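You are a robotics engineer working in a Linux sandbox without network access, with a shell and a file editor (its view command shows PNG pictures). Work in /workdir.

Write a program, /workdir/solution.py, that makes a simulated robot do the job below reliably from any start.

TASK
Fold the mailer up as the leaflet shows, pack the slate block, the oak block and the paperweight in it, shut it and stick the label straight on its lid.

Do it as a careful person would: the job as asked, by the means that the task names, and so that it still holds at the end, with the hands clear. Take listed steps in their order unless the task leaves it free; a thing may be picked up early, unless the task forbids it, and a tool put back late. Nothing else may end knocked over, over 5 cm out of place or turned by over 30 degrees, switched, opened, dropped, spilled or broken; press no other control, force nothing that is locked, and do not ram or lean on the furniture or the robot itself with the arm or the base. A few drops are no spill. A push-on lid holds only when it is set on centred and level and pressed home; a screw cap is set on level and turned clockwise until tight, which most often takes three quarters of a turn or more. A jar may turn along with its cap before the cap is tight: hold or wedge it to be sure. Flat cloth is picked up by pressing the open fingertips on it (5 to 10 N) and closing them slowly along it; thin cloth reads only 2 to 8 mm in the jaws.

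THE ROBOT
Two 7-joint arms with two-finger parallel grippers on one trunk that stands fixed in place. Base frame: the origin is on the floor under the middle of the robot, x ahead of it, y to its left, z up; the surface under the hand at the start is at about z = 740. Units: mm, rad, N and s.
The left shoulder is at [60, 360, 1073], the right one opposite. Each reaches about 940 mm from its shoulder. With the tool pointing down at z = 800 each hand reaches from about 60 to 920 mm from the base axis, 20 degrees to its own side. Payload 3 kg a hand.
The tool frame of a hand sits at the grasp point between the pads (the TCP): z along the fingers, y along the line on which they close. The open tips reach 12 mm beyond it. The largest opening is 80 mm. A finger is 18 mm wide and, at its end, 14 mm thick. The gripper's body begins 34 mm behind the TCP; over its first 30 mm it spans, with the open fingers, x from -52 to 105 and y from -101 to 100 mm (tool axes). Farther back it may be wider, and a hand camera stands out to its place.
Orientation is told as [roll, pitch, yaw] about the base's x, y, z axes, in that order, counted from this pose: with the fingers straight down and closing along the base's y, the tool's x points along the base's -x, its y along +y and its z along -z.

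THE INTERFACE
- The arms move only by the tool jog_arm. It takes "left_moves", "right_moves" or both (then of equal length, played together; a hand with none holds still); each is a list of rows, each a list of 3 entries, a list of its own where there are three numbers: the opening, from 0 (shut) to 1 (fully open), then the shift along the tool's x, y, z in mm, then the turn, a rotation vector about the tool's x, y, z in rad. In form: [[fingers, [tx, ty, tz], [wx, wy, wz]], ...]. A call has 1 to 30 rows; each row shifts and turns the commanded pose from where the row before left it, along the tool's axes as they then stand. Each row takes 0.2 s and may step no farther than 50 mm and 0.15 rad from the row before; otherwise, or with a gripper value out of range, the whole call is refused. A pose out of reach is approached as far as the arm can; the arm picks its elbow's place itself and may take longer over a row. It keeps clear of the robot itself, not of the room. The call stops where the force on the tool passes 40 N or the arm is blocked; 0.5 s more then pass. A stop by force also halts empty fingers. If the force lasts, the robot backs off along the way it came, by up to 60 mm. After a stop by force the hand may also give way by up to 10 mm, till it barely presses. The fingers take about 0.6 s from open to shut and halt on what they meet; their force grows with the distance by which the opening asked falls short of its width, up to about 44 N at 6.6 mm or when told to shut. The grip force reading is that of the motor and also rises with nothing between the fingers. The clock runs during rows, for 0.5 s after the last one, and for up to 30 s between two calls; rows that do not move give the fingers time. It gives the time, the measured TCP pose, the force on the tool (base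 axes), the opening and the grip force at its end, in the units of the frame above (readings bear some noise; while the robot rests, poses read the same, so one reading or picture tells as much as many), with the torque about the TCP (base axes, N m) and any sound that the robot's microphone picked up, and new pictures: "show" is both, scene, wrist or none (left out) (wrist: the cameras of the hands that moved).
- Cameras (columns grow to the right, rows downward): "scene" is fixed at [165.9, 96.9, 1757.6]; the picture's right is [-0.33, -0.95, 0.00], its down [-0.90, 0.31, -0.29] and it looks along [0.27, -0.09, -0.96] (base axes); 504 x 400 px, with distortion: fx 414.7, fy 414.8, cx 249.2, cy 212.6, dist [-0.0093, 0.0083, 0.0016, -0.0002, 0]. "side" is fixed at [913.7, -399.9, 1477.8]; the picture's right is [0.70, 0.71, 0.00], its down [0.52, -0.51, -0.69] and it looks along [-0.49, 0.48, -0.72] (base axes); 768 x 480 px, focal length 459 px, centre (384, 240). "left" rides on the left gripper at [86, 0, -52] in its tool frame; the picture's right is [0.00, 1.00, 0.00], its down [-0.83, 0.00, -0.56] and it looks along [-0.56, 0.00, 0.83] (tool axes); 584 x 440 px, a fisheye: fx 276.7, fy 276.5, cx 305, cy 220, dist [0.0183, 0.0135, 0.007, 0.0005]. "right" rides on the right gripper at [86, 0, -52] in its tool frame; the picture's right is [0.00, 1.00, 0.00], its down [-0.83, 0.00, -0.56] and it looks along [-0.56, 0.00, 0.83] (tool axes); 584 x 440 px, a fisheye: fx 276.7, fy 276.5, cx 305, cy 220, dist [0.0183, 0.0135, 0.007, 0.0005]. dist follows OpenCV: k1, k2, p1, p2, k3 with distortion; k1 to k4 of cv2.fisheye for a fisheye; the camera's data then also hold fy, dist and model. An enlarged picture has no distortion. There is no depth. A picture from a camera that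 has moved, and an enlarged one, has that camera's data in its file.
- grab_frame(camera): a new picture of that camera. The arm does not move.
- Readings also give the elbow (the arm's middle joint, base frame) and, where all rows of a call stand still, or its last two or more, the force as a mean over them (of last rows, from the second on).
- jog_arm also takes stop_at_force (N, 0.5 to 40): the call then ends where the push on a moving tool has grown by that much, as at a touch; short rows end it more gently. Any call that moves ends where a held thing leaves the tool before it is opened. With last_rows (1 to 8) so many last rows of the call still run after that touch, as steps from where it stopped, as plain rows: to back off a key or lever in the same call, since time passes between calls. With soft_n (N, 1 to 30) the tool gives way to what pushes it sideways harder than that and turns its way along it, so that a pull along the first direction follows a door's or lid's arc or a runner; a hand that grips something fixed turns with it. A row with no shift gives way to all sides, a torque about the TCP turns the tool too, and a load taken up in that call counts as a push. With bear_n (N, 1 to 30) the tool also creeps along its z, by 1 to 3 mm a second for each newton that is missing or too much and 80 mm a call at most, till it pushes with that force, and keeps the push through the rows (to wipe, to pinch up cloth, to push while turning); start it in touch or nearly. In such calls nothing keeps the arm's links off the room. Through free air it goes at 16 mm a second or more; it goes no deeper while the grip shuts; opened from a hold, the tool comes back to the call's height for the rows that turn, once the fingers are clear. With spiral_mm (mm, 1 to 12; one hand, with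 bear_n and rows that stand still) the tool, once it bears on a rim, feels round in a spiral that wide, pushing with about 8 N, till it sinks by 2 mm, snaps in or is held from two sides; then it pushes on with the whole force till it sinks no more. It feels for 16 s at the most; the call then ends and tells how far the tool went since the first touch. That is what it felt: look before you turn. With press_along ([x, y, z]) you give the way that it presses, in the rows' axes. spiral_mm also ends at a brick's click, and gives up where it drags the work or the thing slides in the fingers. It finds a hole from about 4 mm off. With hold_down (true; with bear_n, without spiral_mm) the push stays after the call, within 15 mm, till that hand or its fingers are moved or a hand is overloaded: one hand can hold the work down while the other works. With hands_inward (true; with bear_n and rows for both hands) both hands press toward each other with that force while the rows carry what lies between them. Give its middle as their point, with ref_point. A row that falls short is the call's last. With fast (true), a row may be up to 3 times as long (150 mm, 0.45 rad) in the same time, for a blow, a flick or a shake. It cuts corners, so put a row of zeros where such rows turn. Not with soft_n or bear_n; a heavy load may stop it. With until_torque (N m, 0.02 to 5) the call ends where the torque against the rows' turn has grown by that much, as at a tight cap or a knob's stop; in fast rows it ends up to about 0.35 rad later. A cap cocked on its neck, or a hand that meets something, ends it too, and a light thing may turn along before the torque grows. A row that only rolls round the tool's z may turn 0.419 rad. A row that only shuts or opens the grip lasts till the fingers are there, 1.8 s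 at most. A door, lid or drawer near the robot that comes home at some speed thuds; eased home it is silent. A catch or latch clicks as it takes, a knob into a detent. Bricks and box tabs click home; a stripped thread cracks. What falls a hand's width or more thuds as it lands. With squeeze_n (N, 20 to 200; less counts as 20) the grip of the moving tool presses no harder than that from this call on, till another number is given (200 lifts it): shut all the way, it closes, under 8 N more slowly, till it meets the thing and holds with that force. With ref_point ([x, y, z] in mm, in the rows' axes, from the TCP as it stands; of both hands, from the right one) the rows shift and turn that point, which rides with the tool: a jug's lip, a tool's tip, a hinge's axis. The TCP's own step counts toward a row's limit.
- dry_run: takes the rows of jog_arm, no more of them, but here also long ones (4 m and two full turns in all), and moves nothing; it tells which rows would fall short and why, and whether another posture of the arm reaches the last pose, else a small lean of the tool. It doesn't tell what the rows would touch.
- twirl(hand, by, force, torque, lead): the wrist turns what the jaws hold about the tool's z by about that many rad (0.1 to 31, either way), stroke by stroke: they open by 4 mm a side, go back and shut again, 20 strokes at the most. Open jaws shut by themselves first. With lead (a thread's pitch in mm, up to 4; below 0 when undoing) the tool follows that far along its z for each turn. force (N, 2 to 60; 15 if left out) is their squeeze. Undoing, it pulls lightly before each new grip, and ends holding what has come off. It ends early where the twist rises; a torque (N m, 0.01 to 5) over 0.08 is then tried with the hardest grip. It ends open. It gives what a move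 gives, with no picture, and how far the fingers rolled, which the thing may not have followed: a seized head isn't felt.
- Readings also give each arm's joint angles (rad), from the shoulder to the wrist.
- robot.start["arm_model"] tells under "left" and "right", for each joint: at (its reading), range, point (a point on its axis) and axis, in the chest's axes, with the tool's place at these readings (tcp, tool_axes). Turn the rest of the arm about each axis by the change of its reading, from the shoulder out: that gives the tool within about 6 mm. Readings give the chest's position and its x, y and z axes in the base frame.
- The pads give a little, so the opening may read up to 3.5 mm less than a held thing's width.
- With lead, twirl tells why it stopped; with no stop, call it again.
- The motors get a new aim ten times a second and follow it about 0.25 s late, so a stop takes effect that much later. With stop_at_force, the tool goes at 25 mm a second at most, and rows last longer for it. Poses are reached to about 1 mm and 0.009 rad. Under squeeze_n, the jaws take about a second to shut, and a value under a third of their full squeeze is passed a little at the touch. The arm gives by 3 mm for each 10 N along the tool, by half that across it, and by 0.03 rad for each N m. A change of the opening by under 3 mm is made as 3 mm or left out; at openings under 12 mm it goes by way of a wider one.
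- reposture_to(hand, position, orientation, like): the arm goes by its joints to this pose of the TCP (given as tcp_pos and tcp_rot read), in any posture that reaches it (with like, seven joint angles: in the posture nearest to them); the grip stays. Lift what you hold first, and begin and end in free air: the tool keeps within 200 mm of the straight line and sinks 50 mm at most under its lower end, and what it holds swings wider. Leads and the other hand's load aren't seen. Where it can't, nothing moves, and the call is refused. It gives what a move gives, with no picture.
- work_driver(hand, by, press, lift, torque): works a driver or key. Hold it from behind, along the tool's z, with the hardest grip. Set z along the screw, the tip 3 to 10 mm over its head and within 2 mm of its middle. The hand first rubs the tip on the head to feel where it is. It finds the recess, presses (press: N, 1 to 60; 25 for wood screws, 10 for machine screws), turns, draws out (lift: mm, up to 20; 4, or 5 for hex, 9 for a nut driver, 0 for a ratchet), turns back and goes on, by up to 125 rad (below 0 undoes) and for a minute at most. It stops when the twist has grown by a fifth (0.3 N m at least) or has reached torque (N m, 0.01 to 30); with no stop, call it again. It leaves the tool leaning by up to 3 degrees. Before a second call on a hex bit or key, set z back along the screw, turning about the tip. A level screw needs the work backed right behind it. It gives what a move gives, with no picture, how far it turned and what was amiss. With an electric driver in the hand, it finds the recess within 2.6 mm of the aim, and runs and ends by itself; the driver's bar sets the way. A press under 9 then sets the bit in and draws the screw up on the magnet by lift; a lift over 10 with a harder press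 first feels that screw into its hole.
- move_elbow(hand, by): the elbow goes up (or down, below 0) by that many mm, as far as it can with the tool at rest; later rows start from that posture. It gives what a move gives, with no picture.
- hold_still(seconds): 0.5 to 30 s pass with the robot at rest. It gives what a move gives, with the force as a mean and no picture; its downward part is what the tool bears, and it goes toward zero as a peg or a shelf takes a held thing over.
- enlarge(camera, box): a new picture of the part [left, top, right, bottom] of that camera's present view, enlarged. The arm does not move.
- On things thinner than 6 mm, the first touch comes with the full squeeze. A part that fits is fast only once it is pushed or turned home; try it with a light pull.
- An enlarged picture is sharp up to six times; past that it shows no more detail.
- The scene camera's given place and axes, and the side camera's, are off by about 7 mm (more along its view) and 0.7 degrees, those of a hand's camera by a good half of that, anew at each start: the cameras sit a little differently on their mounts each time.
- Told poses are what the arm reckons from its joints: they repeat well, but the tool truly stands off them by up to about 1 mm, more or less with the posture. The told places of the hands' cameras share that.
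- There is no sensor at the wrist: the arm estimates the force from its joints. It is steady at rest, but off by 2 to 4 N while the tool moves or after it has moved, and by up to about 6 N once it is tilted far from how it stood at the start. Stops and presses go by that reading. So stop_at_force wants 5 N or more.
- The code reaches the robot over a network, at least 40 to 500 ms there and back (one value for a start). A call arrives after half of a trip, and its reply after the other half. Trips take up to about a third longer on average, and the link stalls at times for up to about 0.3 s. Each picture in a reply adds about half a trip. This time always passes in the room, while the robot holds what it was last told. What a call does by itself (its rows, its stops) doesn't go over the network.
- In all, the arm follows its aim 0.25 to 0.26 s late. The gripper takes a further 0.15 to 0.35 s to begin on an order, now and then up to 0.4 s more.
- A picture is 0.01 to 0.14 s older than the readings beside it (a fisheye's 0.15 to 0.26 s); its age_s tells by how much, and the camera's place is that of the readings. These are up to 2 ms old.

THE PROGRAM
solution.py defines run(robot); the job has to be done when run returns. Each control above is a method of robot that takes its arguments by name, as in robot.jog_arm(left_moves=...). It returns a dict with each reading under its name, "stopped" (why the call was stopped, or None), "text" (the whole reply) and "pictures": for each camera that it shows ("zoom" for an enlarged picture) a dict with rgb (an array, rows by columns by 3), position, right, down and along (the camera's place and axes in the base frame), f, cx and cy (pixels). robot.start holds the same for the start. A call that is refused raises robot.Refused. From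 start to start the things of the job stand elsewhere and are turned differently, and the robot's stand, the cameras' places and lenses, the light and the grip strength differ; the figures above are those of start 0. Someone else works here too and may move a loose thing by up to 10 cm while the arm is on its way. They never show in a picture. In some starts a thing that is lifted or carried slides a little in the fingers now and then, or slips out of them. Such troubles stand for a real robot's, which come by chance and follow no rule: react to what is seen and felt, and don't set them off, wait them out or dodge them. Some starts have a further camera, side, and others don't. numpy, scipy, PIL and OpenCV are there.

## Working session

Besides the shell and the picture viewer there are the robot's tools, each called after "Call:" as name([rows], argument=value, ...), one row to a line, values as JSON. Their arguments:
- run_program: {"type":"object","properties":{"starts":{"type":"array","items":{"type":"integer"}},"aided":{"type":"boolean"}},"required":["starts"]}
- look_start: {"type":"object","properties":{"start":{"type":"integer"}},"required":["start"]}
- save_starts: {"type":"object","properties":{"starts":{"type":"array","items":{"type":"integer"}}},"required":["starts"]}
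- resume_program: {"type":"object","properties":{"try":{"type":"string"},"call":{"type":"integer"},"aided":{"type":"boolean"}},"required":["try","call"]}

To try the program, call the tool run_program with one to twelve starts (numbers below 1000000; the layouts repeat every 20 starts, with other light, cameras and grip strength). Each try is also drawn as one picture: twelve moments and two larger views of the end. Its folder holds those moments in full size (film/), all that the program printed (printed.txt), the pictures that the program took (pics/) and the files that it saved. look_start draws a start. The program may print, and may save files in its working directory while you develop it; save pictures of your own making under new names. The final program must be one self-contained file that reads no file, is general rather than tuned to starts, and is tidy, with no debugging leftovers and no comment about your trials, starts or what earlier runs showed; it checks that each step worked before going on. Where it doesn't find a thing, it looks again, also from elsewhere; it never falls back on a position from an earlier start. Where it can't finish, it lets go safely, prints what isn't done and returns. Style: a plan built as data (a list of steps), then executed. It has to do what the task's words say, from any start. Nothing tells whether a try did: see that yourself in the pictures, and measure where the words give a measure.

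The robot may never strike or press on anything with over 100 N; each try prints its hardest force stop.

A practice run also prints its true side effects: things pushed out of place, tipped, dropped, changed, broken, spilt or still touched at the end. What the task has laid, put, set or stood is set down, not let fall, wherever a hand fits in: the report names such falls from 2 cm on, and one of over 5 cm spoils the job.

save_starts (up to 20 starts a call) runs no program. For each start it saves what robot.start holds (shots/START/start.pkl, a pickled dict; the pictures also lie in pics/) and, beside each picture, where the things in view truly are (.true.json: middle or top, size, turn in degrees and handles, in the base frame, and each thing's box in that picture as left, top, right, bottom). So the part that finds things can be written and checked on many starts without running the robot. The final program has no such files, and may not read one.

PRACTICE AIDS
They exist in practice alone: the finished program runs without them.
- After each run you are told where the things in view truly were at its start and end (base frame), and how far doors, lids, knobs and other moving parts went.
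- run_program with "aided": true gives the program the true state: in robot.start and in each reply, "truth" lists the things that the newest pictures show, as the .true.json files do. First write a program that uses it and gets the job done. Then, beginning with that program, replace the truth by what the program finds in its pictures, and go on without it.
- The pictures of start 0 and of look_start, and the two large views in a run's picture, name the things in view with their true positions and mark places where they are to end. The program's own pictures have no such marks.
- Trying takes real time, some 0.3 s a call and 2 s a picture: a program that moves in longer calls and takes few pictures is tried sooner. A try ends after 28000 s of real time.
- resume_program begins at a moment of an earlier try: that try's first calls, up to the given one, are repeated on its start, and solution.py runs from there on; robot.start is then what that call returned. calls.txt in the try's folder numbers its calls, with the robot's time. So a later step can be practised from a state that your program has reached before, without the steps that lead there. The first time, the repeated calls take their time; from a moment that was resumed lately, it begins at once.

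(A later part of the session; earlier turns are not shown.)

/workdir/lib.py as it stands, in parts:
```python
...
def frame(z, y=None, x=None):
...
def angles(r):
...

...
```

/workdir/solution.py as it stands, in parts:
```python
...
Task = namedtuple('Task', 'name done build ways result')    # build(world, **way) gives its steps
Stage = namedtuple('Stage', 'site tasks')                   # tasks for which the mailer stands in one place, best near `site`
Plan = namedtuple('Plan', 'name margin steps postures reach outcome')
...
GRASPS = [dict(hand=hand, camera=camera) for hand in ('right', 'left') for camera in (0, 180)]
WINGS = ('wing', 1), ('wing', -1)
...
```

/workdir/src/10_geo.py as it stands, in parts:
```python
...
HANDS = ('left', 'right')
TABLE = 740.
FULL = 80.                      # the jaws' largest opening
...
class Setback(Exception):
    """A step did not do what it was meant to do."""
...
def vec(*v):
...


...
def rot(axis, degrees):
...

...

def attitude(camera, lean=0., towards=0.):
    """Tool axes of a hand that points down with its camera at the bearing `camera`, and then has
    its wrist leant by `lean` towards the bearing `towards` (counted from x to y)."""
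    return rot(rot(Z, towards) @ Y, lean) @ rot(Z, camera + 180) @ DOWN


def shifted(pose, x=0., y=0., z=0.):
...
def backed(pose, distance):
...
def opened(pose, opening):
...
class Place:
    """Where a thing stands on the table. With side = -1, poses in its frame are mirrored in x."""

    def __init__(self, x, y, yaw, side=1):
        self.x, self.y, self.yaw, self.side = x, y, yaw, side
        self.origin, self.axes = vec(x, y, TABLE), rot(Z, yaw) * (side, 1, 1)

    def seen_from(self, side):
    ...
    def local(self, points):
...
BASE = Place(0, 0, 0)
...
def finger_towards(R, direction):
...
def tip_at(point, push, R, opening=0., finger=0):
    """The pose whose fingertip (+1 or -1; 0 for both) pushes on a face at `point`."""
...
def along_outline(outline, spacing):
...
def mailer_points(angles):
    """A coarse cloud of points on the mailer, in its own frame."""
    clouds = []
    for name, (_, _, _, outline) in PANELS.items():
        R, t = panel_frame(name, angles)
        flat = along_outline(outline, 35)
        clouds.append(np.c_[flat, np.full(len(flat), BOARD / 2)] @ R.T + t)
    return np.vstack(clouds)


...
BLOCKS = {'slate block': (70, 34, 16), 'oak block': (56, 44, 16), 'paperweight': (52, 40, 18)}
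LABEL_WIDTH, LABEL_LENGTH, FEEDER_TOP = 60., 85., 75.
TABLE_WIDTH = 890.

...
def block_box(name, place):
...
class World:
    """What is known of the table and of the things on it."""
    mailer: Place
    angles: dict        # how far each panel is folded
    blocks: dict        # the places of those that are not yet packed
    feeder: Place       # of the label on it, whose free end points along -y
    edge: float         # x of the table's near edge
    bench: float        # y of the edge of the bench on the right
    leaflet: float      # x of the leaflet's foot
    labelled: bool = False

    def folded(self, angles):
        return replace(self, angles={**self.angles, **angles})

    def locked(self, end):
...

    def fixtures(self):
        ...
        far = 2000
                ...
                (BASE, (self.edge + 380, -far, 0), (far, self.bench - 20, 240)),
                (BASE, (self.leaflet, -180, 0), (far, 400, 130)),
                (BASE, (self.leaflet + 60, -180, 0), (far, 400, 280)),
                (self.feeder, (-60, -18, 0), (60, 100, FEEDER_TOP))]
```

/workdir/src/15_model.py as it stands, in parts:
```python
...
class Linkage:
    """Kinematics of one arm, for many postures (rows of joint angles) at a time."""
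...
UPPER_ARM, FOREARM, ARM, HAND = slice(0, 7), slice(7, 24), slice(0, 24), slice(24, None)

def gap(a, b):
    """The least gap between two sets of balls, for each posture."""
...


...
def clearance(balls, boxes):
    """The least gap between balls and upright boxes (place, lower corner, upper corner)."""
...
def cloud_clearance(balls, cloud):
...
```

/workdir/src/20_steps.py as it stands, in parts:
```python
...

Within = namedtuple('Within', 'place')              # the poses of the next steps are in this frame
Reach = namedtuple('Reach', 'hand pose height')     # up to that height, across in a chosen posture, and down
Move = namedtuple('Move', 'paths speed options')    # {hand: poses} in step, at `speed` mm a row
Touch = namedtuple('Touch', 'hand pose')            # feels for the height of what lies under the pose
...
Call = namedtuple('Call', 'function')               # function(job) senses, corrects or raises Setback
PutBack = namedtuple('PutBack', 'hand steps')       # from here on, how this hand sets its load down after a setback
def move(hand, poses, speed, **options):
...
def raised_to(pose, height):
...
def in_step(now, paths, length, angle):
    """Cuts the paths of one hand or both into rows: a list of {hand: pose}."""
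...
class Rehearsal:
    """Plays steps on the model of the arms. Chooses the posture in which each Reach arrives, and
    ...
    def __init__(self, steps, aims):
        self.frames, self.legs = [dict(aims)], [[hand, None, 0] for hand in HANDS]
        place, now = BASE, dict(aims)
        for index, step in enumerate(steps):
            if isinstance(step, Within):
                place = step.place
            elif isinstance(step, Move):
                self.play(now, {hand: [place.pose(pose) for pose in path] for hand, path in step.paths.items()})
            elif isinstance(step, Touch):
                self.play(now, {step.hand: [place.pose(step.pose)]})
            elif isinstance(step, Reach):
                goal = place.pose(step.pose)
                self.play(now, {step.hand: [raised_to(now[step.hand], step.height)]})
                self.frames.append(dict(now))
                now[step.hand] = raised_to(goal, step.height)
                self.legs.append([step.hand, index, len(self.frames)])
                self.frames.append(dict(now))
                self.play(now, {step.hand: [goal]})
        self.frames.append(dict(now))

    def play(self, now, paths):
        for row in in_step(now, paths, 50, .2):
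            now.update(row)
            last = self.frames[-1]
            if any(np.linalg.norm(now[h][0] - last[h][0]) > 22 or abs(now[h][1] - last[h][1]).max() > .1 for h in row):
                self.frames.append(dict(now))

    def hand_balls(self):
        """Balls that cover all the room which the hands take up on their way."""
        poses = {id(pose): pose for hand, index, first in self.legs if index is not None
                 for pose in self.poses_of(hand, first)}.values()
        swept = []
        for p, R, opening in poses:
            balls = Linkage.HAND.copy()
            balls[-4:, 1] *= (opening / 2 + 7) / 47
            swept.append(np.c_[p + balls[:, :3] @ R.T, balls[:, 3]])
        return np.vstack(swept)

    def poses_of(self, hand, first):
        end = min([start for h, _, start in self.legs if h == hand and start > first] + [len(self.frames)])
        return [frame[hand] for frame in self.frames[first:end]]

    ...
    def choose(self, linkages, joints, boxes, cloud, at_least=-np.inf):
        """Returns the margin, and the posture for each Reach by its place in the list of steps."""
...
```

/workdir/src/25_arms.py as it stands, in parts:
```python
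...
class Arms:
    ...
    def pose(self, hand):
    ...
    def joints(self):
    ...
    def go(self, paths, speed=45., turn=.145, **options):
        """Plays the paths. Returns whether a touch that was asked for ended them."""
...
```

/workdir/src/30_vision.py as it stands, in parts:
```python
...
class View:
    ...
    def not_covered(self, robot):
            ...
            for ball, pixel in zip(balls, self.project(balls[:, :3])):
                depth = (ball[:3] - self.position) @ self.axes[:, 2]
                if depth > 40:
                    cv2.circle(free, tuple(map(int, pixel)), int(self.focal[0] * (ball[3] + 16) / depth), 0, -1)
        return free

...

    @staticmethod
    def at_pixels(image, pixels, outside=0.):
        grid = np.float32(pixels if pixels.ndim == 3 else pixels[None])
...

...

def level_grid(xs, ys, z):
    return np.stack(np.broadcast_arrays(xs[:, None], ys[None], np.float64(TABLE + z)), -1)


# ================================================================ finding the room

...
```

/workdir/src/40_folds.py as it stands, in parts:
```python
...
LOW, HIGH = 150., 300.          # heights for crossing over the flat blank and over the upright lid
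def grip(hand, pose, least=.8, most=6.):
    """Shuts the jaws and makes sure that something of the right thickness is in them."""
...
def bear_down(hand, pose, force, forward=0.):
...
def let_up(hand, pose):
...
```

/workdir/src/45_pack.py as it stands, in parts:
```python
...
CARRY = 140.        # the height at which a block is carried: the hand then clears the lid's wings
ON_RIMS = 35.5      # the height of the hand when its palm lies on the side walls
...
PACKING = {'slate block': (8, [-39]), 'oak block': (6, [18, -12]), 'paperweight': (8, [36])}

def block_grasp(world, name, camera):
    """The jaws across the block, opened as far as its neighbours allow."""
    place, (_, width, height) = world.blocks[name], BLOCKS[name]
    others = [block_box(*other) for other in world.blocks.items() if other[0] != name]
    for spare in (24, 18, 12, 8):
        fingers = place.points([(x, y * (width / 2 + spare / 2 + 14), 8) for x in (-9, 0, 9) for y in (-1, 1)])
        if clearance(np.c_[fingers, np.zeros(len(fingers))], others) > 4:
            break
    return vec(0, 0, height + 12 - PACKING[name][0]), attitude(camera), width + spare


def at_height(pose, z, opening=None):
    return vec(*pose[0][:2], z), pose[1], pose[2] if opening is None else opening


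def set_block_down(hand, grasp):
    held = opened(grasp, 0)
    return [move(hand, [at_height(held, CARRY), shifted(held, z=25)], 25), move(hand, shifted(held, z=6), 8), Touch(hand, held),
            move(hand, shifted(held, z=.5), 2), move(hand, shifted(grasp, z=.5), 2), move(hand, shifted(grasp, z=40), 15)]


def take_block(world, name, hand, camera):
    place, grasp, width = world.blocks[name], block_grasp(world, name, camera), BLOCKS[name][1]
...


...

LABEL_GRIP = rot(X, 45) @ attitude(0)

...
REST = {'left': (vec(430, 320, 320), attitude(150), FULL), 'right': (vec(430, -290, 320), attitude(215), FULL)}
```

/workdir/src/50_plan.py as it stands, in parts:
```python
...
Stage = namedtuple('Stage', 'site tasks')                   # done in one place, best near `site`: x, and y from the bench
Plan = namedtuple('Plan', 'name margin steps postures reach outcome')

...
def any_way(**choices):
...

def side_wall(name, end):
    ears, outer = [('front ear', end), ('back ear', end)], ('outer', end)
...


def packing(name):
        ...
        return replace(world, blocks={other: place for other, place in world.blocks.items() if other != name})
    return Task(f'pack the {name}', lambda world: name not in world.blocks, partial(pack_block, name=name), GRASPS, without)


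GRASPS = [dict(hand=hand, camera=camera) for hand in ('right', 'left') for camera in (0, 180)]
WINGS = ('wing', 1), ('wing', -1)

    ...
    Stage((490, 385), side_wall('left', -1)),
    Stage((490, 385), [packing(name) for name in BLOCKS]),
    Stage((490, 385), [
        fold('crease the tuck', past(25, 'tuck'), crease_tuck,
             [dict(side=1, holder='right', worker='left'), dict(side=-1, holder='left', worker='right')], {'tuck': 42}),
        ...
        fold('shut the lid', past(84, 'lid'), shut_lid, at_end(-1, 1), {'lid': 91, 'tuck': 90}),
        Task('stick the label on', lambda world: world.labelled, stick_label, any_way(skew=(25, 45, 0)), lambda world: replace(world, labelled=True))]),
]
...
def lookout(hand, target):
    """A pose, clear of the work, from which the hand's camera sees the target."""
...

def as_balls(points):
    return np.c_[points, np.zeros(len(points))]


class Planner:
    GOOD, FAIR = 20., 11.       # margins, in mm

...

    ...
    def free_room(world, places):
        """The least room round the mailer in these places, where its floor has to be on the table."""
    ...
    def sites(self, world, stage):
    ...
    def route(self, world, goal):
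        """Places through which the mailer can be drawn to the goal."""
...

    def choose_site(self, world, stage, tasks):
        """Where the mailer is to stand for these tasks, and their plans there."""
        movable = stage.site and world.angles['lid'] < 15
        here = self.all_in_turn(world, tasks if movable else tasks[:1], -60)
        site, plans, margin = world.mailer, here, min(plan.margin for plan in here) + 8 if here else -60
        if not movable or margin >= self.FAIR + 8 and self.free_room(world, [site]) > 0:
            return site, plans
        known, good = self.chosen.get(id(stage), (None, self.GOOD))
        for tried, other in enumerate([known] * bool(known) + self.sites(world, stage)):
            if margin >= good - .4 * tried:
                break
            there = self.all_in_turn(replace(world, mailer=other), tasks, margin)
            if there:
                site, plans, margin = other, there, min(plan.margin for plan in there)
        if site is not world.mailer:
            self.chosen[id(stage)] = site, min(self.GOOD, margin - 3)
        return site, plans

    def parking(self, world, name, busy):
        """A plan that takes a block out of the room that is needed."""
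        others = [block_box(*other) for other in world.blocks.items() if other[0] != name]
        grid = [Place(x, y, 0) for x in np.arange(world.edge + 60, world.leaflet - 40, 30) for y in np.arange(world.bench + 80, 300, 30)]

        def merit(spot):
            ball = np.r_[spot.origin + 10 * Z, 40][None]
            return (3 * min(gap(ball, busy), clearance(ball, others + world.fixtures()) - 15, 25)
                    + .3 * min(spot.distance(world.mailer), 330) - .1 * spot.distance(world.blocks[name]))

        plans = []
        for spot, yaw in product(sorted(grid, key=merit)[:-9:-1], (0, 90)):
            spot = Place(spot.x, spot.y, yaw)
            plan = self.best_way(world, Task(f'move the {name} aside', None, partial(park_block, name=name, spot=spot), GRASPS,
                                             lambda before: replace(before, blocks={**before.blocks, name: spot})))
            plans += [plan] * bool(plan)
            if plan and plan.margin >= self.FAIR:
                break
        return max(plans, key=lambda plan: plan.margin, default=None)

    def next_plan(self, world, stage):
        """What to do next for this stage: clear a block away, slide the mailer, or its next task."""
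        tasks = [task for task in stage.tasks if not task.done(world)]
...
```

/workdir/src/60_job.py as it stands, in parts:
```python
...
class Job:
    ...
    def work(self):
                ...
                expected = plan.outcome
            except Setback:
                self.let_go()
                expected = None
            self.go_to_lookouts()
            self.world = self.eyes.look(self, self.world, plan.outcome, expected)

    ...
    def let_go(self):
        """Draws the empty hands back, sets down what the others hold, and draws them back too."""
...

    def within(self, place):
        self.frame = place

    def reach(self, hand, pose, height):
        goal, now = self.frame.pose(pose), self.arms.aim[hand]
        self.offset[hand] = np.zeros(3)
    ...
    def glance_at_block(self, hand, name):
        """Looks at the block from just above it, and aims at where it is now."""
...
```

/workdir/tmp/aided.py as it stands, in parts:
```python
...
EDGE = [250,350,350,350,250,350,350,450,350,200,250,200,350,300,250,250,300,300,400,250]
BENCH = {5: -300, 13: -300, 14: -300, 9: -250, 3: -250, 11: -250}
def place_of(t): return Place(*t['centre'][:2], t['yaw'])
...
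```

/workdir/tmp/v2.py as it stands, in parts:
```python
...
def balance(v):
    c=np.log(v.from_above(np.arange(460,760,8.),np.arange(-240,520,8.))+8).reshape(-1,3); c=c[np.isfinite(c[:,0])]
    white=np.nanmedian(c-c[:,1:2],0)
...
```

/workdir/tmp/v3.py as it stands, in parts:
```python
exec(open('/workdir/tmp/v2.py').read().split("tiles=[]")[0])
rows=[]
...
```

View /workdir/tmp/a.png

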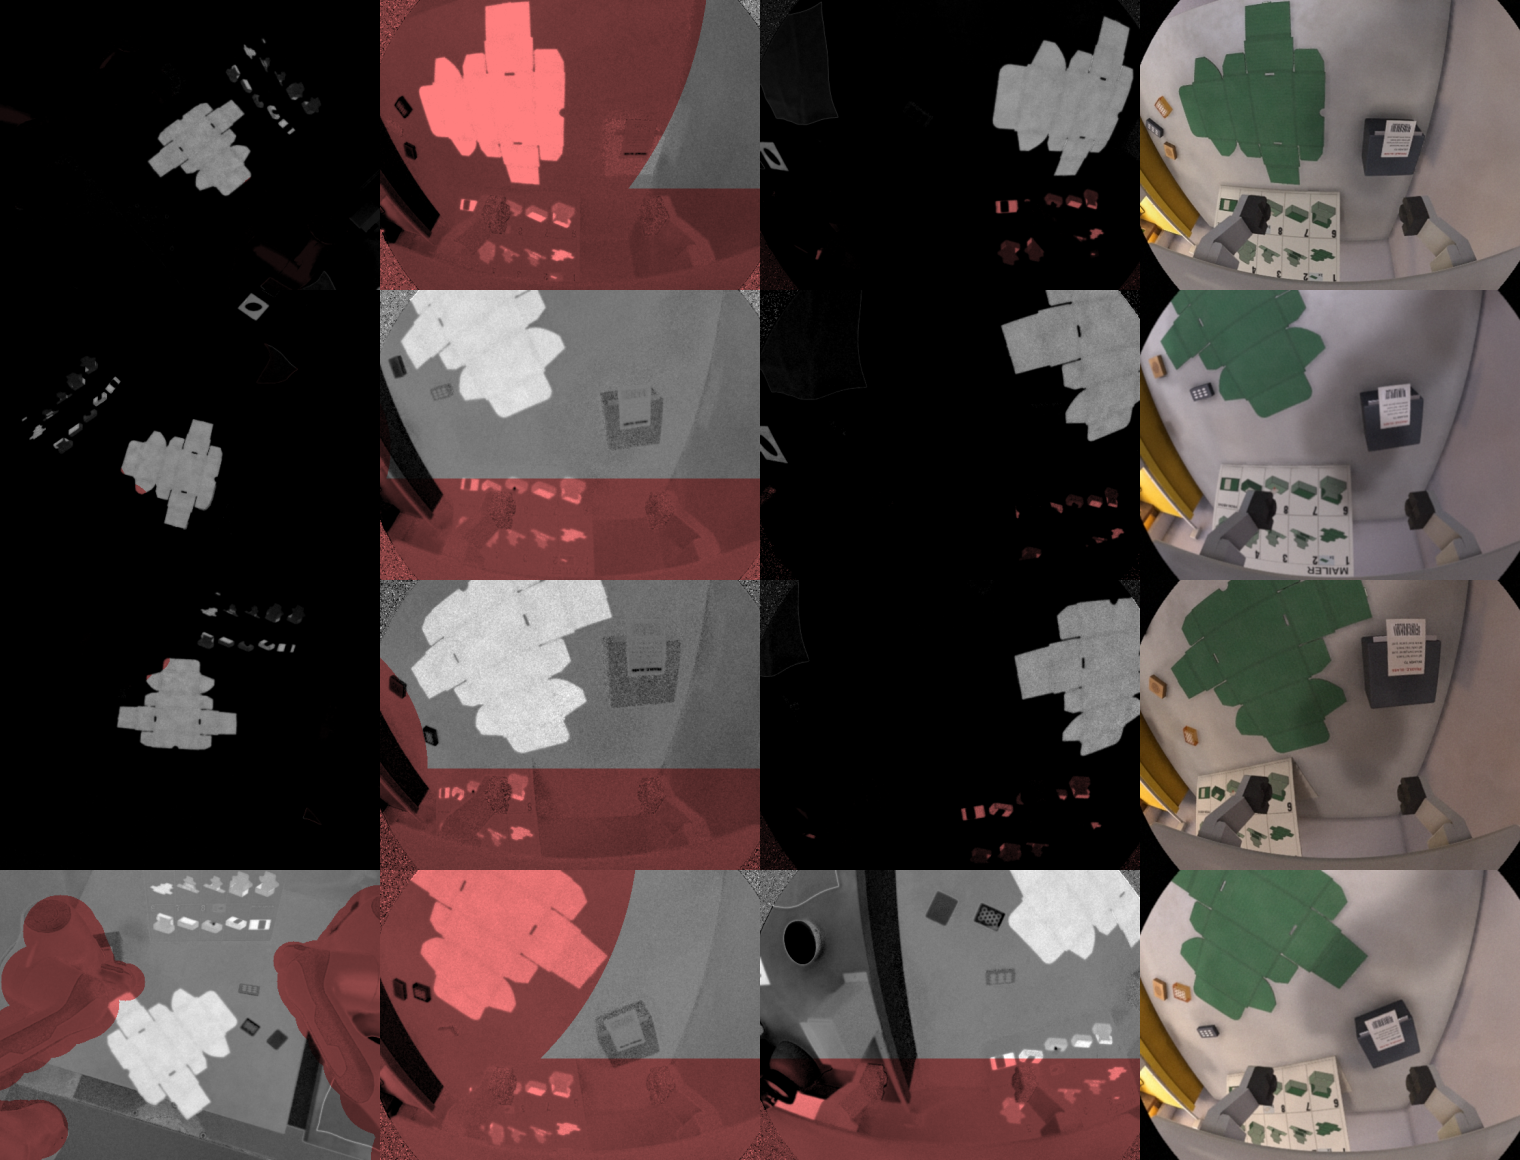

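```bash
cd /workdir && cp -r src old/src_v3 && python3 - <<'E'
def sub(f,a,b,n=1):
    s=open(f).read(); assert a in s,(f,a); open(f,'w').write(s.replace(a,b) if n==0 else s.replace(a,b,n))
sub('tmp/v2.py',"c=c[np.isfinite(c[:,0])]","c=c[np.isfinite(c[:,0])]; c=c[c[:,0]>=np.percentile(c[:,0],65)] if len(c) else np.zeros((1,3))")
sub('src/30_vision.py','''                depth = (ball[:3] - self.position) @ self.axes[:, 2]
                if depth > 40:
                    cv2.circle(free, tuple(map(int, pixel)), int(self.focal[0] * (ball[3] + 16) / depth), 0, -1)''','''                ray = ball[:3] - self.position
                if ray @ self.axes[:, 2] > 40:
                    depth = .8 * np.linalg.norm(ray) if self.fisheye else ray @ self.axes[:, 2]
                    cv2.circle(free, tuple(map(int, pixel)), int(self.focal[0] * (ball[3] + 16) / depth), 0, -1)''')
E
python3 tmp/v2.py 2>&1 | tail -21; cat tmp/layouts.py; cat fakeall.sh; cat tmp/fake3.py; cat tmp/fsum.py; grep -v '^MODEL' tmp/model.py
```

```text
0 250 2.0 [786.  90. -87.] 1.2 [786.  80. -87.] 2.0
1 350 1.9 [886. 110. -90.] 1.3 [886. 120. -90.] 2.1
2 350 1.3 [926.  60. -90.] 1.3 [926.  60. -90.] 1.8
3 350 2.3 [934. 110. -93.] 1.3 [934. 120. -93.] 1.7
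4 250 1.8 [802. -40. -72.] 1.1 [810. -20. -75.] 1.7
5 350 2.1 [862.  70. -81.] 1.2 [862.  70. -81.] 1.7
6 350 1.9 [902.  40. -90.] 1.2 [894.  40. -90.] 1.7
7 450 1.8 [1018.  220. -102.] 1.1 [1018.  220. -102.] 1.6
8 350 2.5 [934.   0. -78.] 1.3 [934.   0. -75.] 1.8
9 200 1.8 [696. 120. -96.] 1.8 [696. 120. -96.] 2.0
10 250 1.8 [842.  50. -69.] 1.1 [826.  40. -75.] 2.2
11 200 0.6 [816. 100. -96.] 0.6 [816. 100. -96.] 1.8
12 350 2.4 [886. -10. -84.] 1.4 [894. -10. -84.] 1.6
13 300 1.6 [812.  70. -87.] 0.7 [804.  70. -87.] 1.8
14 250 1.3 [826.  50. -90.] 1.2 [826.  50. -90.] 1.9
15 250 2.0 [810. 190. -99.] 1.2 [810. 190. -99.] 2.0
16 300 1.4 [836.   0. -93.] 1.3 [844.  10. -93.] 1.7
17 300 2.7 [900.   0. -75.] 1.3 [900.  10. -72.] 2.5
18 400 2.3 [ 944.  130. -108.] 1.3 [ 944.  130. -108.] 2.7
19 250 0.8 [762. 100. -84.] 0.8 [762. 100. -84.] 2.4
[[786.0, 90.0, -87.0], [886.0, 110.0, -90.0], [926.0, 60.0, -90.0], [934.0, 110.0, -93.0], [802.0, -40.0, -72.0], [862.0, 70.0, -81.0], [902.0, 40.0, -90.0], [1018.0, 220.0, -102.0], [934.0, 0.0, -78.0], [696.0, 120.0, -96.0], [842.0, 50.0, -69.0], [816.0, 100.0, -96.0], [886.0, -10.0, -84.0], [812.0, 70.0, -87.0], [826.0, 50.0, -90.0], [810.0, 190.0, -99.0], [836.0, 0.0, -93.0], [900.0, 0.0, -75.0], [944.0, 130.0, -108.0], [762.0, 100.0, -84.0]]
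LAY = [(357.0, 135.0, -65.0), (612.0, 166.0, 177.0), (471.0, 0.0, -68.0), (644.0, 215.0, -35.0), (358.0, 77.0, -74.0), (543.0, 164.0, -99.0), (562.0, 141.0, -55.0), (611.0, 207.0, -100.0), (555.0, 78.0, -90.0), (356.0, 194.0, -97.0), (387.0, 94.0, -128.0), (350.0, 243.0, -115.0), (484.0, 141.0, -129.0), (459.0, 174.0, 150.0), (364.0, 50.0, -78.0), (375.0, 118.0, -120.0), (525.0, 28.0, -2.0), (535.0, 118.0, -71.0), (523.0, 149.0, -88.0), (381.0, 53.0, -71.0)]
EDGE = [250,350,350,350,250,350,350,450,350,200,250,200,350,300,250,250,300,300,400,250]
#!/bin/bash
cd /workdir; export OMP_NUM_THREADS=1 OPENBLAS_NUM_THREADS=1
for n in ${@:-$(seq 0 19)}; do echo $n; done | xargs -P 2 -I{} sh -c 'python3 tmp/fake3.py {} > tmp/fake_{}.out 2>&1'
"""kinematic stand-in for checks of planning: python3 tmp/fake3.py layouts..."""
import sys, glob, os
sys.path.insert(0, '/workdir'); os.chdir('/workdir/tmp')
import vis0
exec(''.join(open(f).read() for f in sorted(glob.glob('/workdir/src/[1-6]*.py')) if 'vision' not in f) + open('/workdir/tmp/dev3.py').read() + open('/workdir/tmp/model.py').read() + open('/workdir/tmp/aided.py').read())
class Fake:
    class Refused(Exception): pass
    def __init__(s, n):
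        s.start = vis0.load(n); s.r = dict(s.start); s.K = {h: Linkage(s.start, h) for h in HANDS}; s.r['text'] = ''; s.r['stopped'] = None
    def put(s, h, q, p, R):
        s.r[h + '_joint angles'] = q; s.r[h + '_tcp_pos'] = p; s.r[h + '_tcp_rot'] = Rotation.from_matrix(R @ DOWN).as_euler('xyz')
    def jog_arm(s, **kw):
        s.r['stopped'] = None
        for h in HANDS:
            p, R = vec(*s.r[h + '_tcp_pos']), Rotation.from_euler('xyz', s.r[h + '_tcp_rot']).as_matrix() @ DOWN; q = vec(*s.r[h + '_joint angles'])
            for o, d, w in kw.get(h + '_moves', []):
                assert np.linalg.norm(d) <= 50 and np.linalg.norm(w) <= .15
                p = p + R @ d; R = R @ Rotation.from_rotvec(w).as_matrix(); q = s.K[h].follow(q[None], p, R)[0][0]; s.r['t'] += .2 / sum(k.endswith('moves') for k in kw)
            s.put(h, q, p, R)
        s.r['t'] += .7; return dict(s.r)
    def reposture_to(s, hand, position, orientation, like):
        s.r['stopped'] = None; s.r['t'] += 3
        s.put(hand, vec(*like), vec(*position), Rotation.from_euler('xyz', orientation).as_matrix() @ DOWN); return dict(s.r)
    def hold_still(s, seconds): s.r['t'] += seconds; return dict(s.r)
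def world_of(n):
    T = vis0.truth(n)
    return World(place_of(T['mailer']), dict.fromkeys(PANELS, 0.), {b: place_of(T[b]) for b in BLOCKS}, place_of(T['label']), EDGE[n], BENCH.get(n, -350), EDGE[n] + 480)
class Eyes:
    def __init__(s, *a): pass
    def survey(s, job): job.world = world_of(N); job.go_to_lookouts(); return job.world
    def look(s, job, before, hoped, expected): return hoped
Arms.call = _call; LOUD[0] = True
Job.call = lambda s, f: None
Job.press = lambda s, *a: None
Job.touch = lambda s, h, p: s.move({h: [p]}, 5)
if __name__ == '__main__':
    for N in map(int, sys.argv[1:]):
        LOG = open(f'/workdir/tmp/fake_{N}.log', 'w'); print('--- layout', N); run(Fake(N))
import re,sys
for n in (map(int,sys.argv[1:]) if sys.argv[1:] else range(20)):
    try: L=open(f'/workdir/tmp/fake_{n}.out').read().split('\n')
    except: continue
    out=[];cpu=0
    for l in L:
        m=re.search(r'> (.*?) (\S*) \S+ m=(-?\d+) \((\d+)r (\d+)s',l)
        if m:
            cpu+=int(m[5]); name=m[1].replace(' the','')
            if 'slide' in name: out.append(f'S{m[2]}'+(f'!{m[3]}' if int(m[3])<15 else ''))
            elif 'aside' in name: out.append('P'+name[5]+(f'!{m[3]}' if int(m[3])<12 else ''))
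            elif int(m[3])<15: out.append(f'{name}!{m[3]}')
        elif l and not l.startswith('---'): out.append(l[:70])
    print(n,f'{cpu}s',' '.join(out))
def explain(job, steps, postures, boxes, cloud):
    """which margin is the least on each leg"""
    r = Rehearsal(steps, job.arms.aim); out = []; now = job.arms.joints(); tracks = {h: [None] * len(r.frames) for h in HANDS}; legs = []
    for hand, index, first in r.legs:
        L = job.linkages[hand]; q = (now[hand] if index is None else postures[index])[None]; q0 = q[0]; qs = []; worst = 0
        for i, pose in enumerate(r.poses_of(hand, first)):
            a, miss = L.follow(q, *pose[:2]); worst = max(worst, abs(a - q).max() / .7, miss[0] / 25); q = a; qs.append(q[0]); tracks[hand][first + i] = q[0]
        legs.append((hand, index, first, np.array(qs), worst, now[hand])); now[hand] = q[0]
    for hand, index, first, qs, worst, before in legs:
        L = job.linkages[hand]; o = HANDS[hand == 'left']; ob = job.linkages[o].balls(np.array(tracks[o][first:first + len(qs)]))
        def parts(qs, sl, ob):
            b = L.balls(qs); s = np.minimum(qs - L.range[:, 0], L.range[:, 1] - qs).min(0)
            d = {f'q{s.argmin() + 1}': 200 * s.min(), 'straight': 200 * (qs[:, 3].min() - .55), 'cloud': cloud_clearance(b[:, sl], cloud).min(), 'table': (b[:, sl, 2] - b[:, sl, 3]).min() - TABLE,
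                 'self': gap(b[:, UPPER_ARM], b[:, FOREARM.stop - 5:]).min() - 20, 'other': (gap_between_arms(b, ob) if sl == FOREARM else gap(b, ob)).min() - 15}
            d.update({f'box{i}': clearance(b[:, sl], [x]).min() for i, x in enumerate(boxes)}); return d
        d = parts(qs, FOREARM, ob); d['strain'] = 80 * (1 - worst); d['sv'] = 300 * (L.agility(qs).min() - .07); d['hands'] = gap(L.balls(qs)[:, 24:39], ob[:, 24:39]).min()
        if index is not None: d.update({'way ' + k: v for k, v in parts(np.linspace(before, qs[0], 7)[1:-1], slice(7, None), ob[:1]).items()})
        low = {k: round(v) for k, v in d.items() if v < 25}
        if low: out.append(f'{hand}{index} {low} q={qs[0].round(1).tolist()}')
    return out
```

```bash
cd /workdir && cat > tmp/ed.py <<'E'
def sub(f,a,b,n=1):
    f=f if '/' in f else __import__('glob').glob(f'/workdir/src/{f}_*.py')[0]
    s=open(f).read(); assert a in s,(f,a[:80]); assert n==0 or s.count(a)==n,(f,s.count(a),a[:80]); open(f,'w').write(s.replace(a,b))
def between(f,a,b,new):
    f=f if '/' in f else __import__('glob').glob(f'/workdir/src/{f}_*.py')[0]
    s=open(f).read(); i=s.index(a); j=s.index(b,i+1) if b else len(s); open(f,'w').write(s[:i]+new+s[j:])
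E
python3 - <<'E'
exec(open('tmp/ed.py').read())
sub('10','''    def __init__(self, x, y, yaw, side=1):
        self.x, self.y, self.yaw, self.side = x, y, yaw, side
        self.origin, self.axes = vec(x, y, TABLE), rot(Z, yaw) * (side, 1, 1)
''','''    def __init__(self, x, y, yaw, side=1, lean=0):
        self.x, self.y, self.yaw, self.side = x, y, yaw, side
        self.origin, self.axes = vec(x, y, TABLE), rot(Z, yaw) @ rot(X, -lean) * (side, 1, 1)
''')
sub('10','''        flat = along_outline(outline, 35)
''','''        flat = along_outline(outline, 35)
        flat = np.vstack([flat, (flat[::2] + flat.mean(0)) / 2])
''')
sub('10',"    leaflet: float      # x of the leaflet's foot\n","    leaflet: Place      # of the middle of its foot, in the plane of the leaning sheet\n")
sub('10','''                (BASE, (self.leaflet, -180, 0), (far, 400, 130)),
                (BASE, (self.leaflet + 60, -180, 0), (far, 400, 280)),
''','''                (self.leaflet, (-235, -12, 0), (235, 200, 315)),
''')
sub('10',"TABLE_WIDTH = 890.","TABLE_WIDTH, LEAFLET_LEAN = 895., 27.")
# aloof frames
sub('20',"Within = namedtuple('Within', 'place')              # the poses of the next steps are in this frame\n",
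 "Within = namedtuple('Within', 'place')              # the poses of the next steps are in this frame\nAloof = namedtuple('Aloof', 'place')                # the same, for steps in which the hands keep off the mailer\n")
between('20','        self.frames, self.legs = [dict','    def poses_of','''        self.frames, self.legs = [dict(aims)], [[hand, None, 0] for hand in HANDS]
        self.aloof, place, now = set(), Within(BASE), dict(aims)
        for index, step in enumerate(steps):
            first = len(self.frames)
            if isinstance(step, (Within, Aloof)):
                place = step
            elif isinstance(step, Move):
                self.play(now, {hand: [place.place.pose(pose) for pose in path] for hand, path in step.paths.items()})
            elif isinstance(step, Touch):
                self.play(now, {step.hand: [place.place.pose(step.pose)]})
            elif isinstance(step, Reach):
                goal = place.place.pose(step.pose)
                self.play(now, {step.hand: [raised_to(now[step.hand], step.height)]})
                self.frames.append(dict(now))
                now[step.hand], first = raised_to(goal, step.height), len(self.frames)
                self.legs.append([step.hand, index, first])
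                self.frames.append(dict(now))
                self.play(now, {step.hand: [goal]})
            if isinstance(place, Aloof):
                self.aloof |= {id(pose) for frame in self.frames[first:] for pose in frame.values()}
        self.frames.append(dict(now))

    def play(self, now, paths):
        for row in in_step(now, paths, 50, .2):
            now.update(row)
            last = self.frames[-1]
            if any(np.linalg.norm(now[h][0] - last[h][0]) > 22 or abs(now[h][1] - last[h][1]).max() > .1 for h in row):
                self.frames.append(dict(now))

    def hand_balls(self):
        """Balls that cover all the room which the hands take up on their way, and which of them are to keep off the mailer."""
        poses = {id(pose): pose for hand, index, first in self.legs if index is not None for pose in self.poses_of(hand, first)}
        swept = []
        for p, R, opening in poses.values():
            balls = Linkage.HAND.copy()
            balls[-4:, 1] *= (opening / 2 + 7) / 47
            swept.append(np.c_[p + balls[:, :3] @ R.T, balls[:, 3]])
        return np.vstack(swept), np.repeat([key in self.aloof for key in poses], len(Linkage.HAND))

''')
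sub('60','''    def within(self, place):
        self.frame = place
''','''    def within(self, place):
        self.frame = place

    aloof = within
''')
# blocks
between('45','def block_grasp','def at_height','''def block_grasp(world, name, camera):
    """The jaws astride the block, opened as far as its neighbours allow."""
    place, width, R = world.blocks[name], gripped_width(name, camera), attitude(camera)
    others = [block_box(*other) for other in world.blocks.items() if other[0] != name]
    for opening in np.minimum(width + vec(24, 18, 12, 8), FULL):
        fingers = place.points([R @ (x, y * (opening / 2 + 14), -8) for x in (-9, 0, 9) for y in (-1, 1)])
        if clearance(as_balls(fingers), others) > 4:
            break
    return vec(0, 0, BLOCKS[name][2] + 12 - PACKING[name][0]), R, opening


def gripped_width(name, camera):
    return BLOCKS[name][camera % 180 == 0]


''')
between('45','def take_block','LABEL_GRIP =','''def take_block(world, name, hand, camera, height):
    place, grasp, width = world.blocks[name], block_grasp(world, name, camera), gripped_width(name, camera)
    return [Aloof(place), Reach(hand, at_height(grasp, CARRY), HIGH), Call(lambda job: job.glance_at_block(hand, name)),
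            move(hand, shifted(grasp, z=25), 30), move(hand, grasp, 6), *grip(hand, grasp, width - 4, width + 2),
            PutBack(hand, [Within(place), *set_block_down(hand, grasp, height)]), move(hand, at_height(grasp, height, 0), 20)]


def park_block(world, name, hand, camera, height, spot):
    return [*take_block(world, name, hand, camera, height), Aloof(spot), *set_block_down(hand, block_grasp(world, name, camera), height)]


def pack_block(world, name, hand, camera, height):
    """Brings a block in from the front and lowers it as far as the hand goes in."""
    def over(x, z, opening=0, y=-6):
        return vec(x, y, z), attitude(-90), opening

    def is_on_rims(job):
        if abs(job.offset[hand][2]) > 3:
            raise Setback(f'the {name} did not go in')

    stops, (x, y, _), parted = PACKING[name][1], world.mailer.local(world.blocks[name].origin), BLOCKS[name][1] + 5
    return [*take_block(world, name, hand, camera, height), Aloof(world.mailer),
            move(hand, [over(x, height, y=min(y, -60)), over(stops[0], height, y=-60)], 25), Within(world.mailer),
            move(hand, [over(stops[0], CARRY, y=-30), over(stops[0], 105)], 25),
            move(hand, over(stops[0], ON_RIMS + 8), 8), Touch(hand, over(stops[0], ON_RIMS)), Call(is_on_rims),
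            move(hand, [over(x, ON_RIMS + 1.5) for x in stops], 4), move(hand, over(stops[-1], ON_RIMS + 1.5, parted), 4),
            move(hand, over(stops[-1], 110, parted), 15)]


''')
sub('45','''def set_block_down(hand, grasp):
    held = opened(grasp, 0)
    return [move(hand, [at_height(held, CARRY), shifted''','''def set_block_down(hand, grasp, height):
    held = opened(grasp, 0)
    return [move(hand, [at_height(held, height), shifted''')
between('45','LABEL_GRIP =','REST = ','''LABEL_PADS = rot(X, 45) @ attitude(0)


def peel_label(hand, R):
    """The lower pad bends the label's free end up along its arc, so that the jaws can shut on it clear of the feeder."""
    def pad(y, z, opening):
        lower = LABEL_PADS @ vec(0, finger_towards(LABEL_PADS, -Z) * opening / 2, -3)
        return vec(0, y - LABEL_LENGTH / 2, FEEDER_TOP + z) - lower, R, opening

    return [Reach(hand, pad(-40, 30, 30), 200), move(hand, [pad(-40, -5, 30), pad(0, -5, 30)], 8),
            move(hand, [pad(*at, 30) for at in ((0, 2), (1.5, 9), (6, 18))], 2), *grip(hand, pad(6, 18, 30), 0, 1.5),
            move(hand, pad(40, 85, 0), 4), move(hand, pad(0, 150, 0), 15)]


def lay_label(hand, R, presser, x, bearing):
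    """Lowers the label far end first, pins that end and lets the near end go."""
    def held(slope, length, opening=0):
        along = vec(0, -np.cos(np.radians(slope)), np.sin(np.radians(slope)))
        return vec(x, 42, 69.5) + length * along + 3 * LABEL_PADS[:, 2], R, opening

    pin, parted = tip_at(vec(x, 26, 69), -Z, attitude(bearing, 45, bearing), 16), shifted(held(18, 82, 16), 0, 5.6, 5.6)
    return [Reach(hand, shifted(held(49, 85), z=30), 200),
            move(hand, [held(*at) for at in ((49, 85), (44, 85), (35, 84.5), (25, 83), (18, 82))], 4),
            Reach(presser, backed(pin, 40), 200), move(presser, shifted(pin, z=8), 8), *bear_down(presser, pin, 10),
            move(hand, parted, 4), move(hand, shifted(parted, y=-32), 2), move(hand, backed(shifted(parted, y=-36), 90), 15),
            let_up(presser, pin), move(presser, backed(pin, 120), 25), Within(BASE), Reach(hand, REST[hand], HIGH)]


def press_label(hand, x, bearing):
    dabs = [tip_at(vec(x, y, 68 + .03 * y), -Z, attitude(bearing, 10, bearing), 16) for y in (2, -15, -32, 19, 35)]
    return [step for dab in dabs
            for step in (move(hand, shifted(dab, z=7), 10), *bear_down(hand, dab, 9), move(hand, shifted(dab, z=7), 5))]


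def stick_label(world, side, worker, holder, skew, slew):
    """`skew` and `slew` turn the pressing and the carrying hand aside, for the sake of their arms."""
    R, bearing, box = LABEL_PADS @ rot(Y, slew), 90 + skew * side * (1 if holder == 'left' else -1), Within(world.mailer.seen_from(side))
    return [Aloof(world.feeder.seen_from(side)), *peel_label(worker, R),
            box, *lay_label(worker, R, holder, 15 * side, bearing), box, *press_label(holder, 15 * side, bearing)]


''')
sub('15','''def gap(a, b):''','''def as_balls(points):
    return np.c_[points, np.zeros(len(points))]


def gap(a, b):''')
sub('50','''def as_balls(points):
    return np.c_[points, np.zeros(len(points))]


''','')
sub('50',"partial(pack_block, name=name), GRASPS, without)","partial(pack_block, name=name), grasps(0, 180), without)")
sub('50','''GRASPS = [dict(hand=hand, camera=camera) for hand in ('right', 'left') for camera in (0, 180)]
WINGS''','''WINGS''')
sub('50','''def side_wall(''','''def grasps(*cameras):
    return [dict(hand=hand, camera=camera, height=height) for height in (CARRY, HIGH) for hand in HANDS[::-1] for camera in cameras]


def side_wall(''')
sub('50','''    Stage((490, 385), [packing(name) for name in BLOCKS]),
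    Stage((490, 385), [
''','''    Stage((490, 385), [
        *map(packing, BLOCKS),
''')
sub('50',"stick_label, any_way(skew=(25, 45, 0)), lambda","stick_label, any_way(slew=(0, 25, -25), skew=(25, 45, 0)),\n             lambda")
sub('50',"'name margin steps postures reach outcome'","'name way margin steps postures reach outcome'")
between('50','class Planner:','    @staticmethod\n    def free_room','''def shortfall(plans):
    return sum(max(0, Planner.GOOD - plan.margin) for plan in plans)


class Planner:
    GOOD = 20.      # a margin, in mm, that leaves nothing to be wished

    def __init__(self, arms, linkages):
        self.arms, self.linkages = arms, linkages
        self.accepted = {}          # for each stage, the shortfall at the best site that was found
        self.margins = {}           # for each task, the margin last found
        self.failures = Counter()   # for each task and way

    def rehearse(self, world, task, way, at_least):
        outcome = task.result(world)
        steps = task.build(world, **way)
        used = {step.hand for step in steps if isinstance(step, Reach)}
        steps += [Within(BASE), *[Reach(hand, lookout(hand, outcome.mailer), HIGH) for hand in HANDS if hand in used]]
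        rehearsal, fixtures, doubt = Rehearsal(steps, self.arms.aim), world.fixtures(), 10 * self.failures[task.name, str(way)]
        (reach, aloof), cloud = rehearsal.hand_balls(), cKDTree(world.mailer.points(mailer_points(world.angles)))
        margin, postures = clearance(reach, fixtures) + 14, None
        if aloof.any():
            margin = min(margin, cloud_clearance(reach[aloof], cloud) + 6)
        if margin - doubt > at_least:
            arm_margin, postures = rehearsal.choose(self.linkages, self.arms.joints(), fixtures, cloud, at_least + doubt)
            margin = min(margin, arm_margin)
        return Plan(task.name, str(way), min(margin, self.GOOD + 5) - doubt, steps, postures, reach, outcome)

    def best_way(self, world, task, at_least=-60.):
        """The first way of doing a task that keeps a good margin, or else the best one; None if none is above `at_least`."""
        best = None
        for way in task.ways:
            plan = self.rehearse(world, task, way, at_least)
            if plan.postures and plan.margin > at_least:
                best, at_least = plan, plan.margin + 1
                if plan.margin > self.GOOD + 3:
                    break
        return best

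    def all_in_turn(self, world, tasks, allowed):
        """Plans for these tasks, or None if their shortfall is more than is allowed. Those that were tight before are tried first."""
        worlds, plans = [world], {}
        for task in tasks:
            worlds.append(task.result(worlds[-1]))
        for task, before in sorted(zip(tasks, worlds), key=lambda pair: self.margins.get(pair[0].name, 0)):
            at_least = max(-60, self.GOOD - allowed + shortfall(plans.values()))
            plan = plans[task.name] = self.best_way(before, task, at_least)
            self.margins[task.name] = plan.margin if plan else at_least
            if not plan:
                return None
        return [plans[task.name] for task in tasks]

''')
between('50','    def choose_site',None,'''    def choose_site(self, world, stage, tasks):
        """Where the mailer is to stand for these tasks, and their plans there."""
        movable = stage.site and world.angles['lid'] < 15
        site, plans = world.mailer, self.all_in_turn(world, tasks if movable else tasks[:1], 300)
        least = shortfall(plans) + max(0, -self.free_room(world, [site])) if plans else 300
        if not movable or least <= self.accepted.get(id(stage), 0) + 10:
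            return site, plans
        least -= 8
        for tried, other in enumerate(self.sites(world, stage)):
            if least <= .4 * tried:
                break
            there = self.all_in_turn(replace(world, mailer=other), tasks, least)
            if there:
                site, plans, least = other, there, shortfall(there)
        self.accepted[id(stage)] = least
        return site, plans

    @staticmethod
    def room_for(world, places, plans):
        """Balls that cover the room which the mailer and the hands need close above the table."""
        points = mailer_points(world.angles)
        balls = np.vstack([as_balls(place.points(points)) for place in places]
                          + [plan.reach for plan in plans if len(plan.outcome.blocks) == len(world.blocks)])
        return balls[balls[:, 2] - balls[:, 3] < TABLE + 35]

    def parking(self, world, name, needed, wanted):
        """A plan that takes a block out of the room that is needed next and, if it can, of that wanted later."""
        others = [block_box(*other) for other in world.blocks.items() if other[0] != name] + world.fixtures()
        grid = level_grid(np.arange(world.edge + 55, world.leaflet.x, 25), np.arange(world.bench + 60, world.bench + TABLE_WIDTH, 25), 10)
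        balls = np.c_[grid.reshape(-1, 3), np.full(grid[..., 0].size, 40)][:, None]
        merits = (4 * np.minimum(gap(balls, needed), 20) + np.clip(gap(balls, wanted), -10, 25) + 2 * np.minimum(clearance(balls, others), 45)
                  + .3 * np.minimum(np.linalg.norm(balls[:, 0, :3] - world.mailer.origin, axis=1), 330)
                  - .1 * np.linalg.norm(balls[:, 0, :3] - world.blocks[name].origin, axis=1))
        best = None
        for tried, (ball, yaw) in enumerate(product(balls[np.argsort(-merits)[:12], 0], (0, 90))):
            spot = Place(*ball[:2], yaw)
            task = Task(f'move the {name} aside', None, partial(park_block, name=name, spot=spot), grasps(0, 180, 90, 270),
                        lambda before: replace(before, blocks={**before.blocks, name: spot}))
            best = self.best_way(world, task, best.margin + 2 if best else -60) or best
            if best and best.margin >= self.GOOD - 5 - tried:
                break
        return best

    def next_plan(self, world, stage):
        """What to do next for this stage: clear a block away, slide the mailer, or its next task."""
        tasks = [task for task in stage.tasks if not task.done(world)]
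        site, plans = self.choose_site(world, stage, tasks)
        way = [world.mailer]
        if plans and site is not world.mailer:
            way += self.route(world, site)
            ways = [dict(side=side, holder=holder) for side, holder in ((1, 'left'), (-1, 'right'), (1, 'right'), (-1, 'left'))]
            plans.insert(0, self.best_way(world, Task('slide the mailer', None, partial(slide, way=way[1:]), ways,
                                                      lambda before: replace(before, mailer=site))))
        if not plans or not plans[0]:
            return None
        needed = self.room_for(world, way if len(way) > 1 else [], plans if len(way) > 1 or not stage.site else plans[:1])
        for name, place in world.blocks.items():
            if len(needed) and clearance(needed, [block_box(name, place)]) < (8 if len(way) == 1 else 14):
                return self.parking(world, name, needed, np.vstack([needed, self.room_for(world, way[-1:], plans)]))
        return plans[0]


''')
sub('50',"""        balls = np.vstack([as_balls(place.points(points)) for place in places]
                          + [plan""","""        balls = np.vstack([np.empty((0, 4))] + [as_balls(place.points(points)) for place in places]
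                          + [plan""")
sub('30','''def level_grid(xs, ys, z):
    return np.stack(np.broadcast_arrays(xs[:, None], ys[None], np.float64(TABLE + z)), -1)


''','')
sub('10','''def attitude(''','''def level_grid(xs, ys, z):
    return np.stack(np.broadcast_arrays(xs[:, None], ys[None], np.float64(TABLE + z)), -1)


def attitude(''')
sub('60','''            except Setback:
                self.let_go()
''','''            except Setback:
                self.planner.failures[plan.name, plan.way] += 1
                self.let_go()
''')
sub('./tmp/aided.py',"BENCH = {5: -300, 13: -300, 14: -300, 9: -250, 3: -250, 11: -250}","""BENCH = {5: -305, 13: -305, 14: -305, 17: -305, 18: -305, 9: -255, 3: -255, 11: -255}
LEAF = [[786.0, 90.0, -87.0], [886.0, 110.0, -90.0], [926.0, 60.0, -90.0], [934.0, 110.0, -93.0], [802.0, -40.0, -72.0], [862.0, 70.0, -81.0], [902.0, 40.0, -90.0], [1018.0, 220.0, -102.0], [934.0, 0.0, -78.0], [696.0, 120.0, -96.0], [842.0, 50.0, -69.0], [816.0, 100.0, -96.0], [886.0, -10.0, -84.0], [812.0, 70.0, -87.0], [826.0, 50.0, -90.0], [790.0, 145.0, -96.0], [836.0, 0.0, -93.0], [900.0, 0.0, -75.0], [944.0, 130.0, -108.0], [762.0, 100.0, -84.0]]""")
sub('./tmp/aided.py',"BENCH.get(n, -350), EDGE[n] + 480)","BENCH.get(n, -355), Place(*LEAF[n], lean=27))")
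sub('./tmp/fake3.py',"BENCH.get(n, -350), EDGE[n] + 480)","BENCH.get(n, -355), Place(*LEAF[n], lean=27))")
E
time ./fakeall.sh 8 13 12 14; python3 tmp/fsum.py 8 13 12 14; tail -3 tmp/fake_8.out
```

```text
8 43s Ps Po raise right side!13 pack slate block!-4
13 100s Ps Pp S(460,45,-90) S(475,120,-78) S(490,80,-90) pack slate block!-4 pack oak block!-1 pack paperweight!-4
12 156s Ps Po S(460,-5,-90) S(445,70,-90) S(550,60,-90) pack slate block!-4
14 191s Po S(475,120,-78) S(460,80,-78) S(460,50,-102) stick label on!-50
0 t=745 (555,78,-90) [F=89 B=89 L=26 K=36 rI=90 rLw=34 lI=90 lLw=34] > put the wings in  1,l,r m=25 (1r 0s)
0 t=772 (555,78,-90) [F=89 B=89 L=39 K=40 rI=90 rLw=88 lI=90 lLw=88] > shut the lid  -1,r,l m=25 (1r 0s)
0 t=830 (555,78,-90) [F=89 B=89 L=91 K=90 rI=90 rLw=88 lI=90 lLw=88] > stick the label on  1,r,l,0,45 m=20 (36r 2s)
real	5m7.686s
user	8m35.707s
sys	0m2.561s
```

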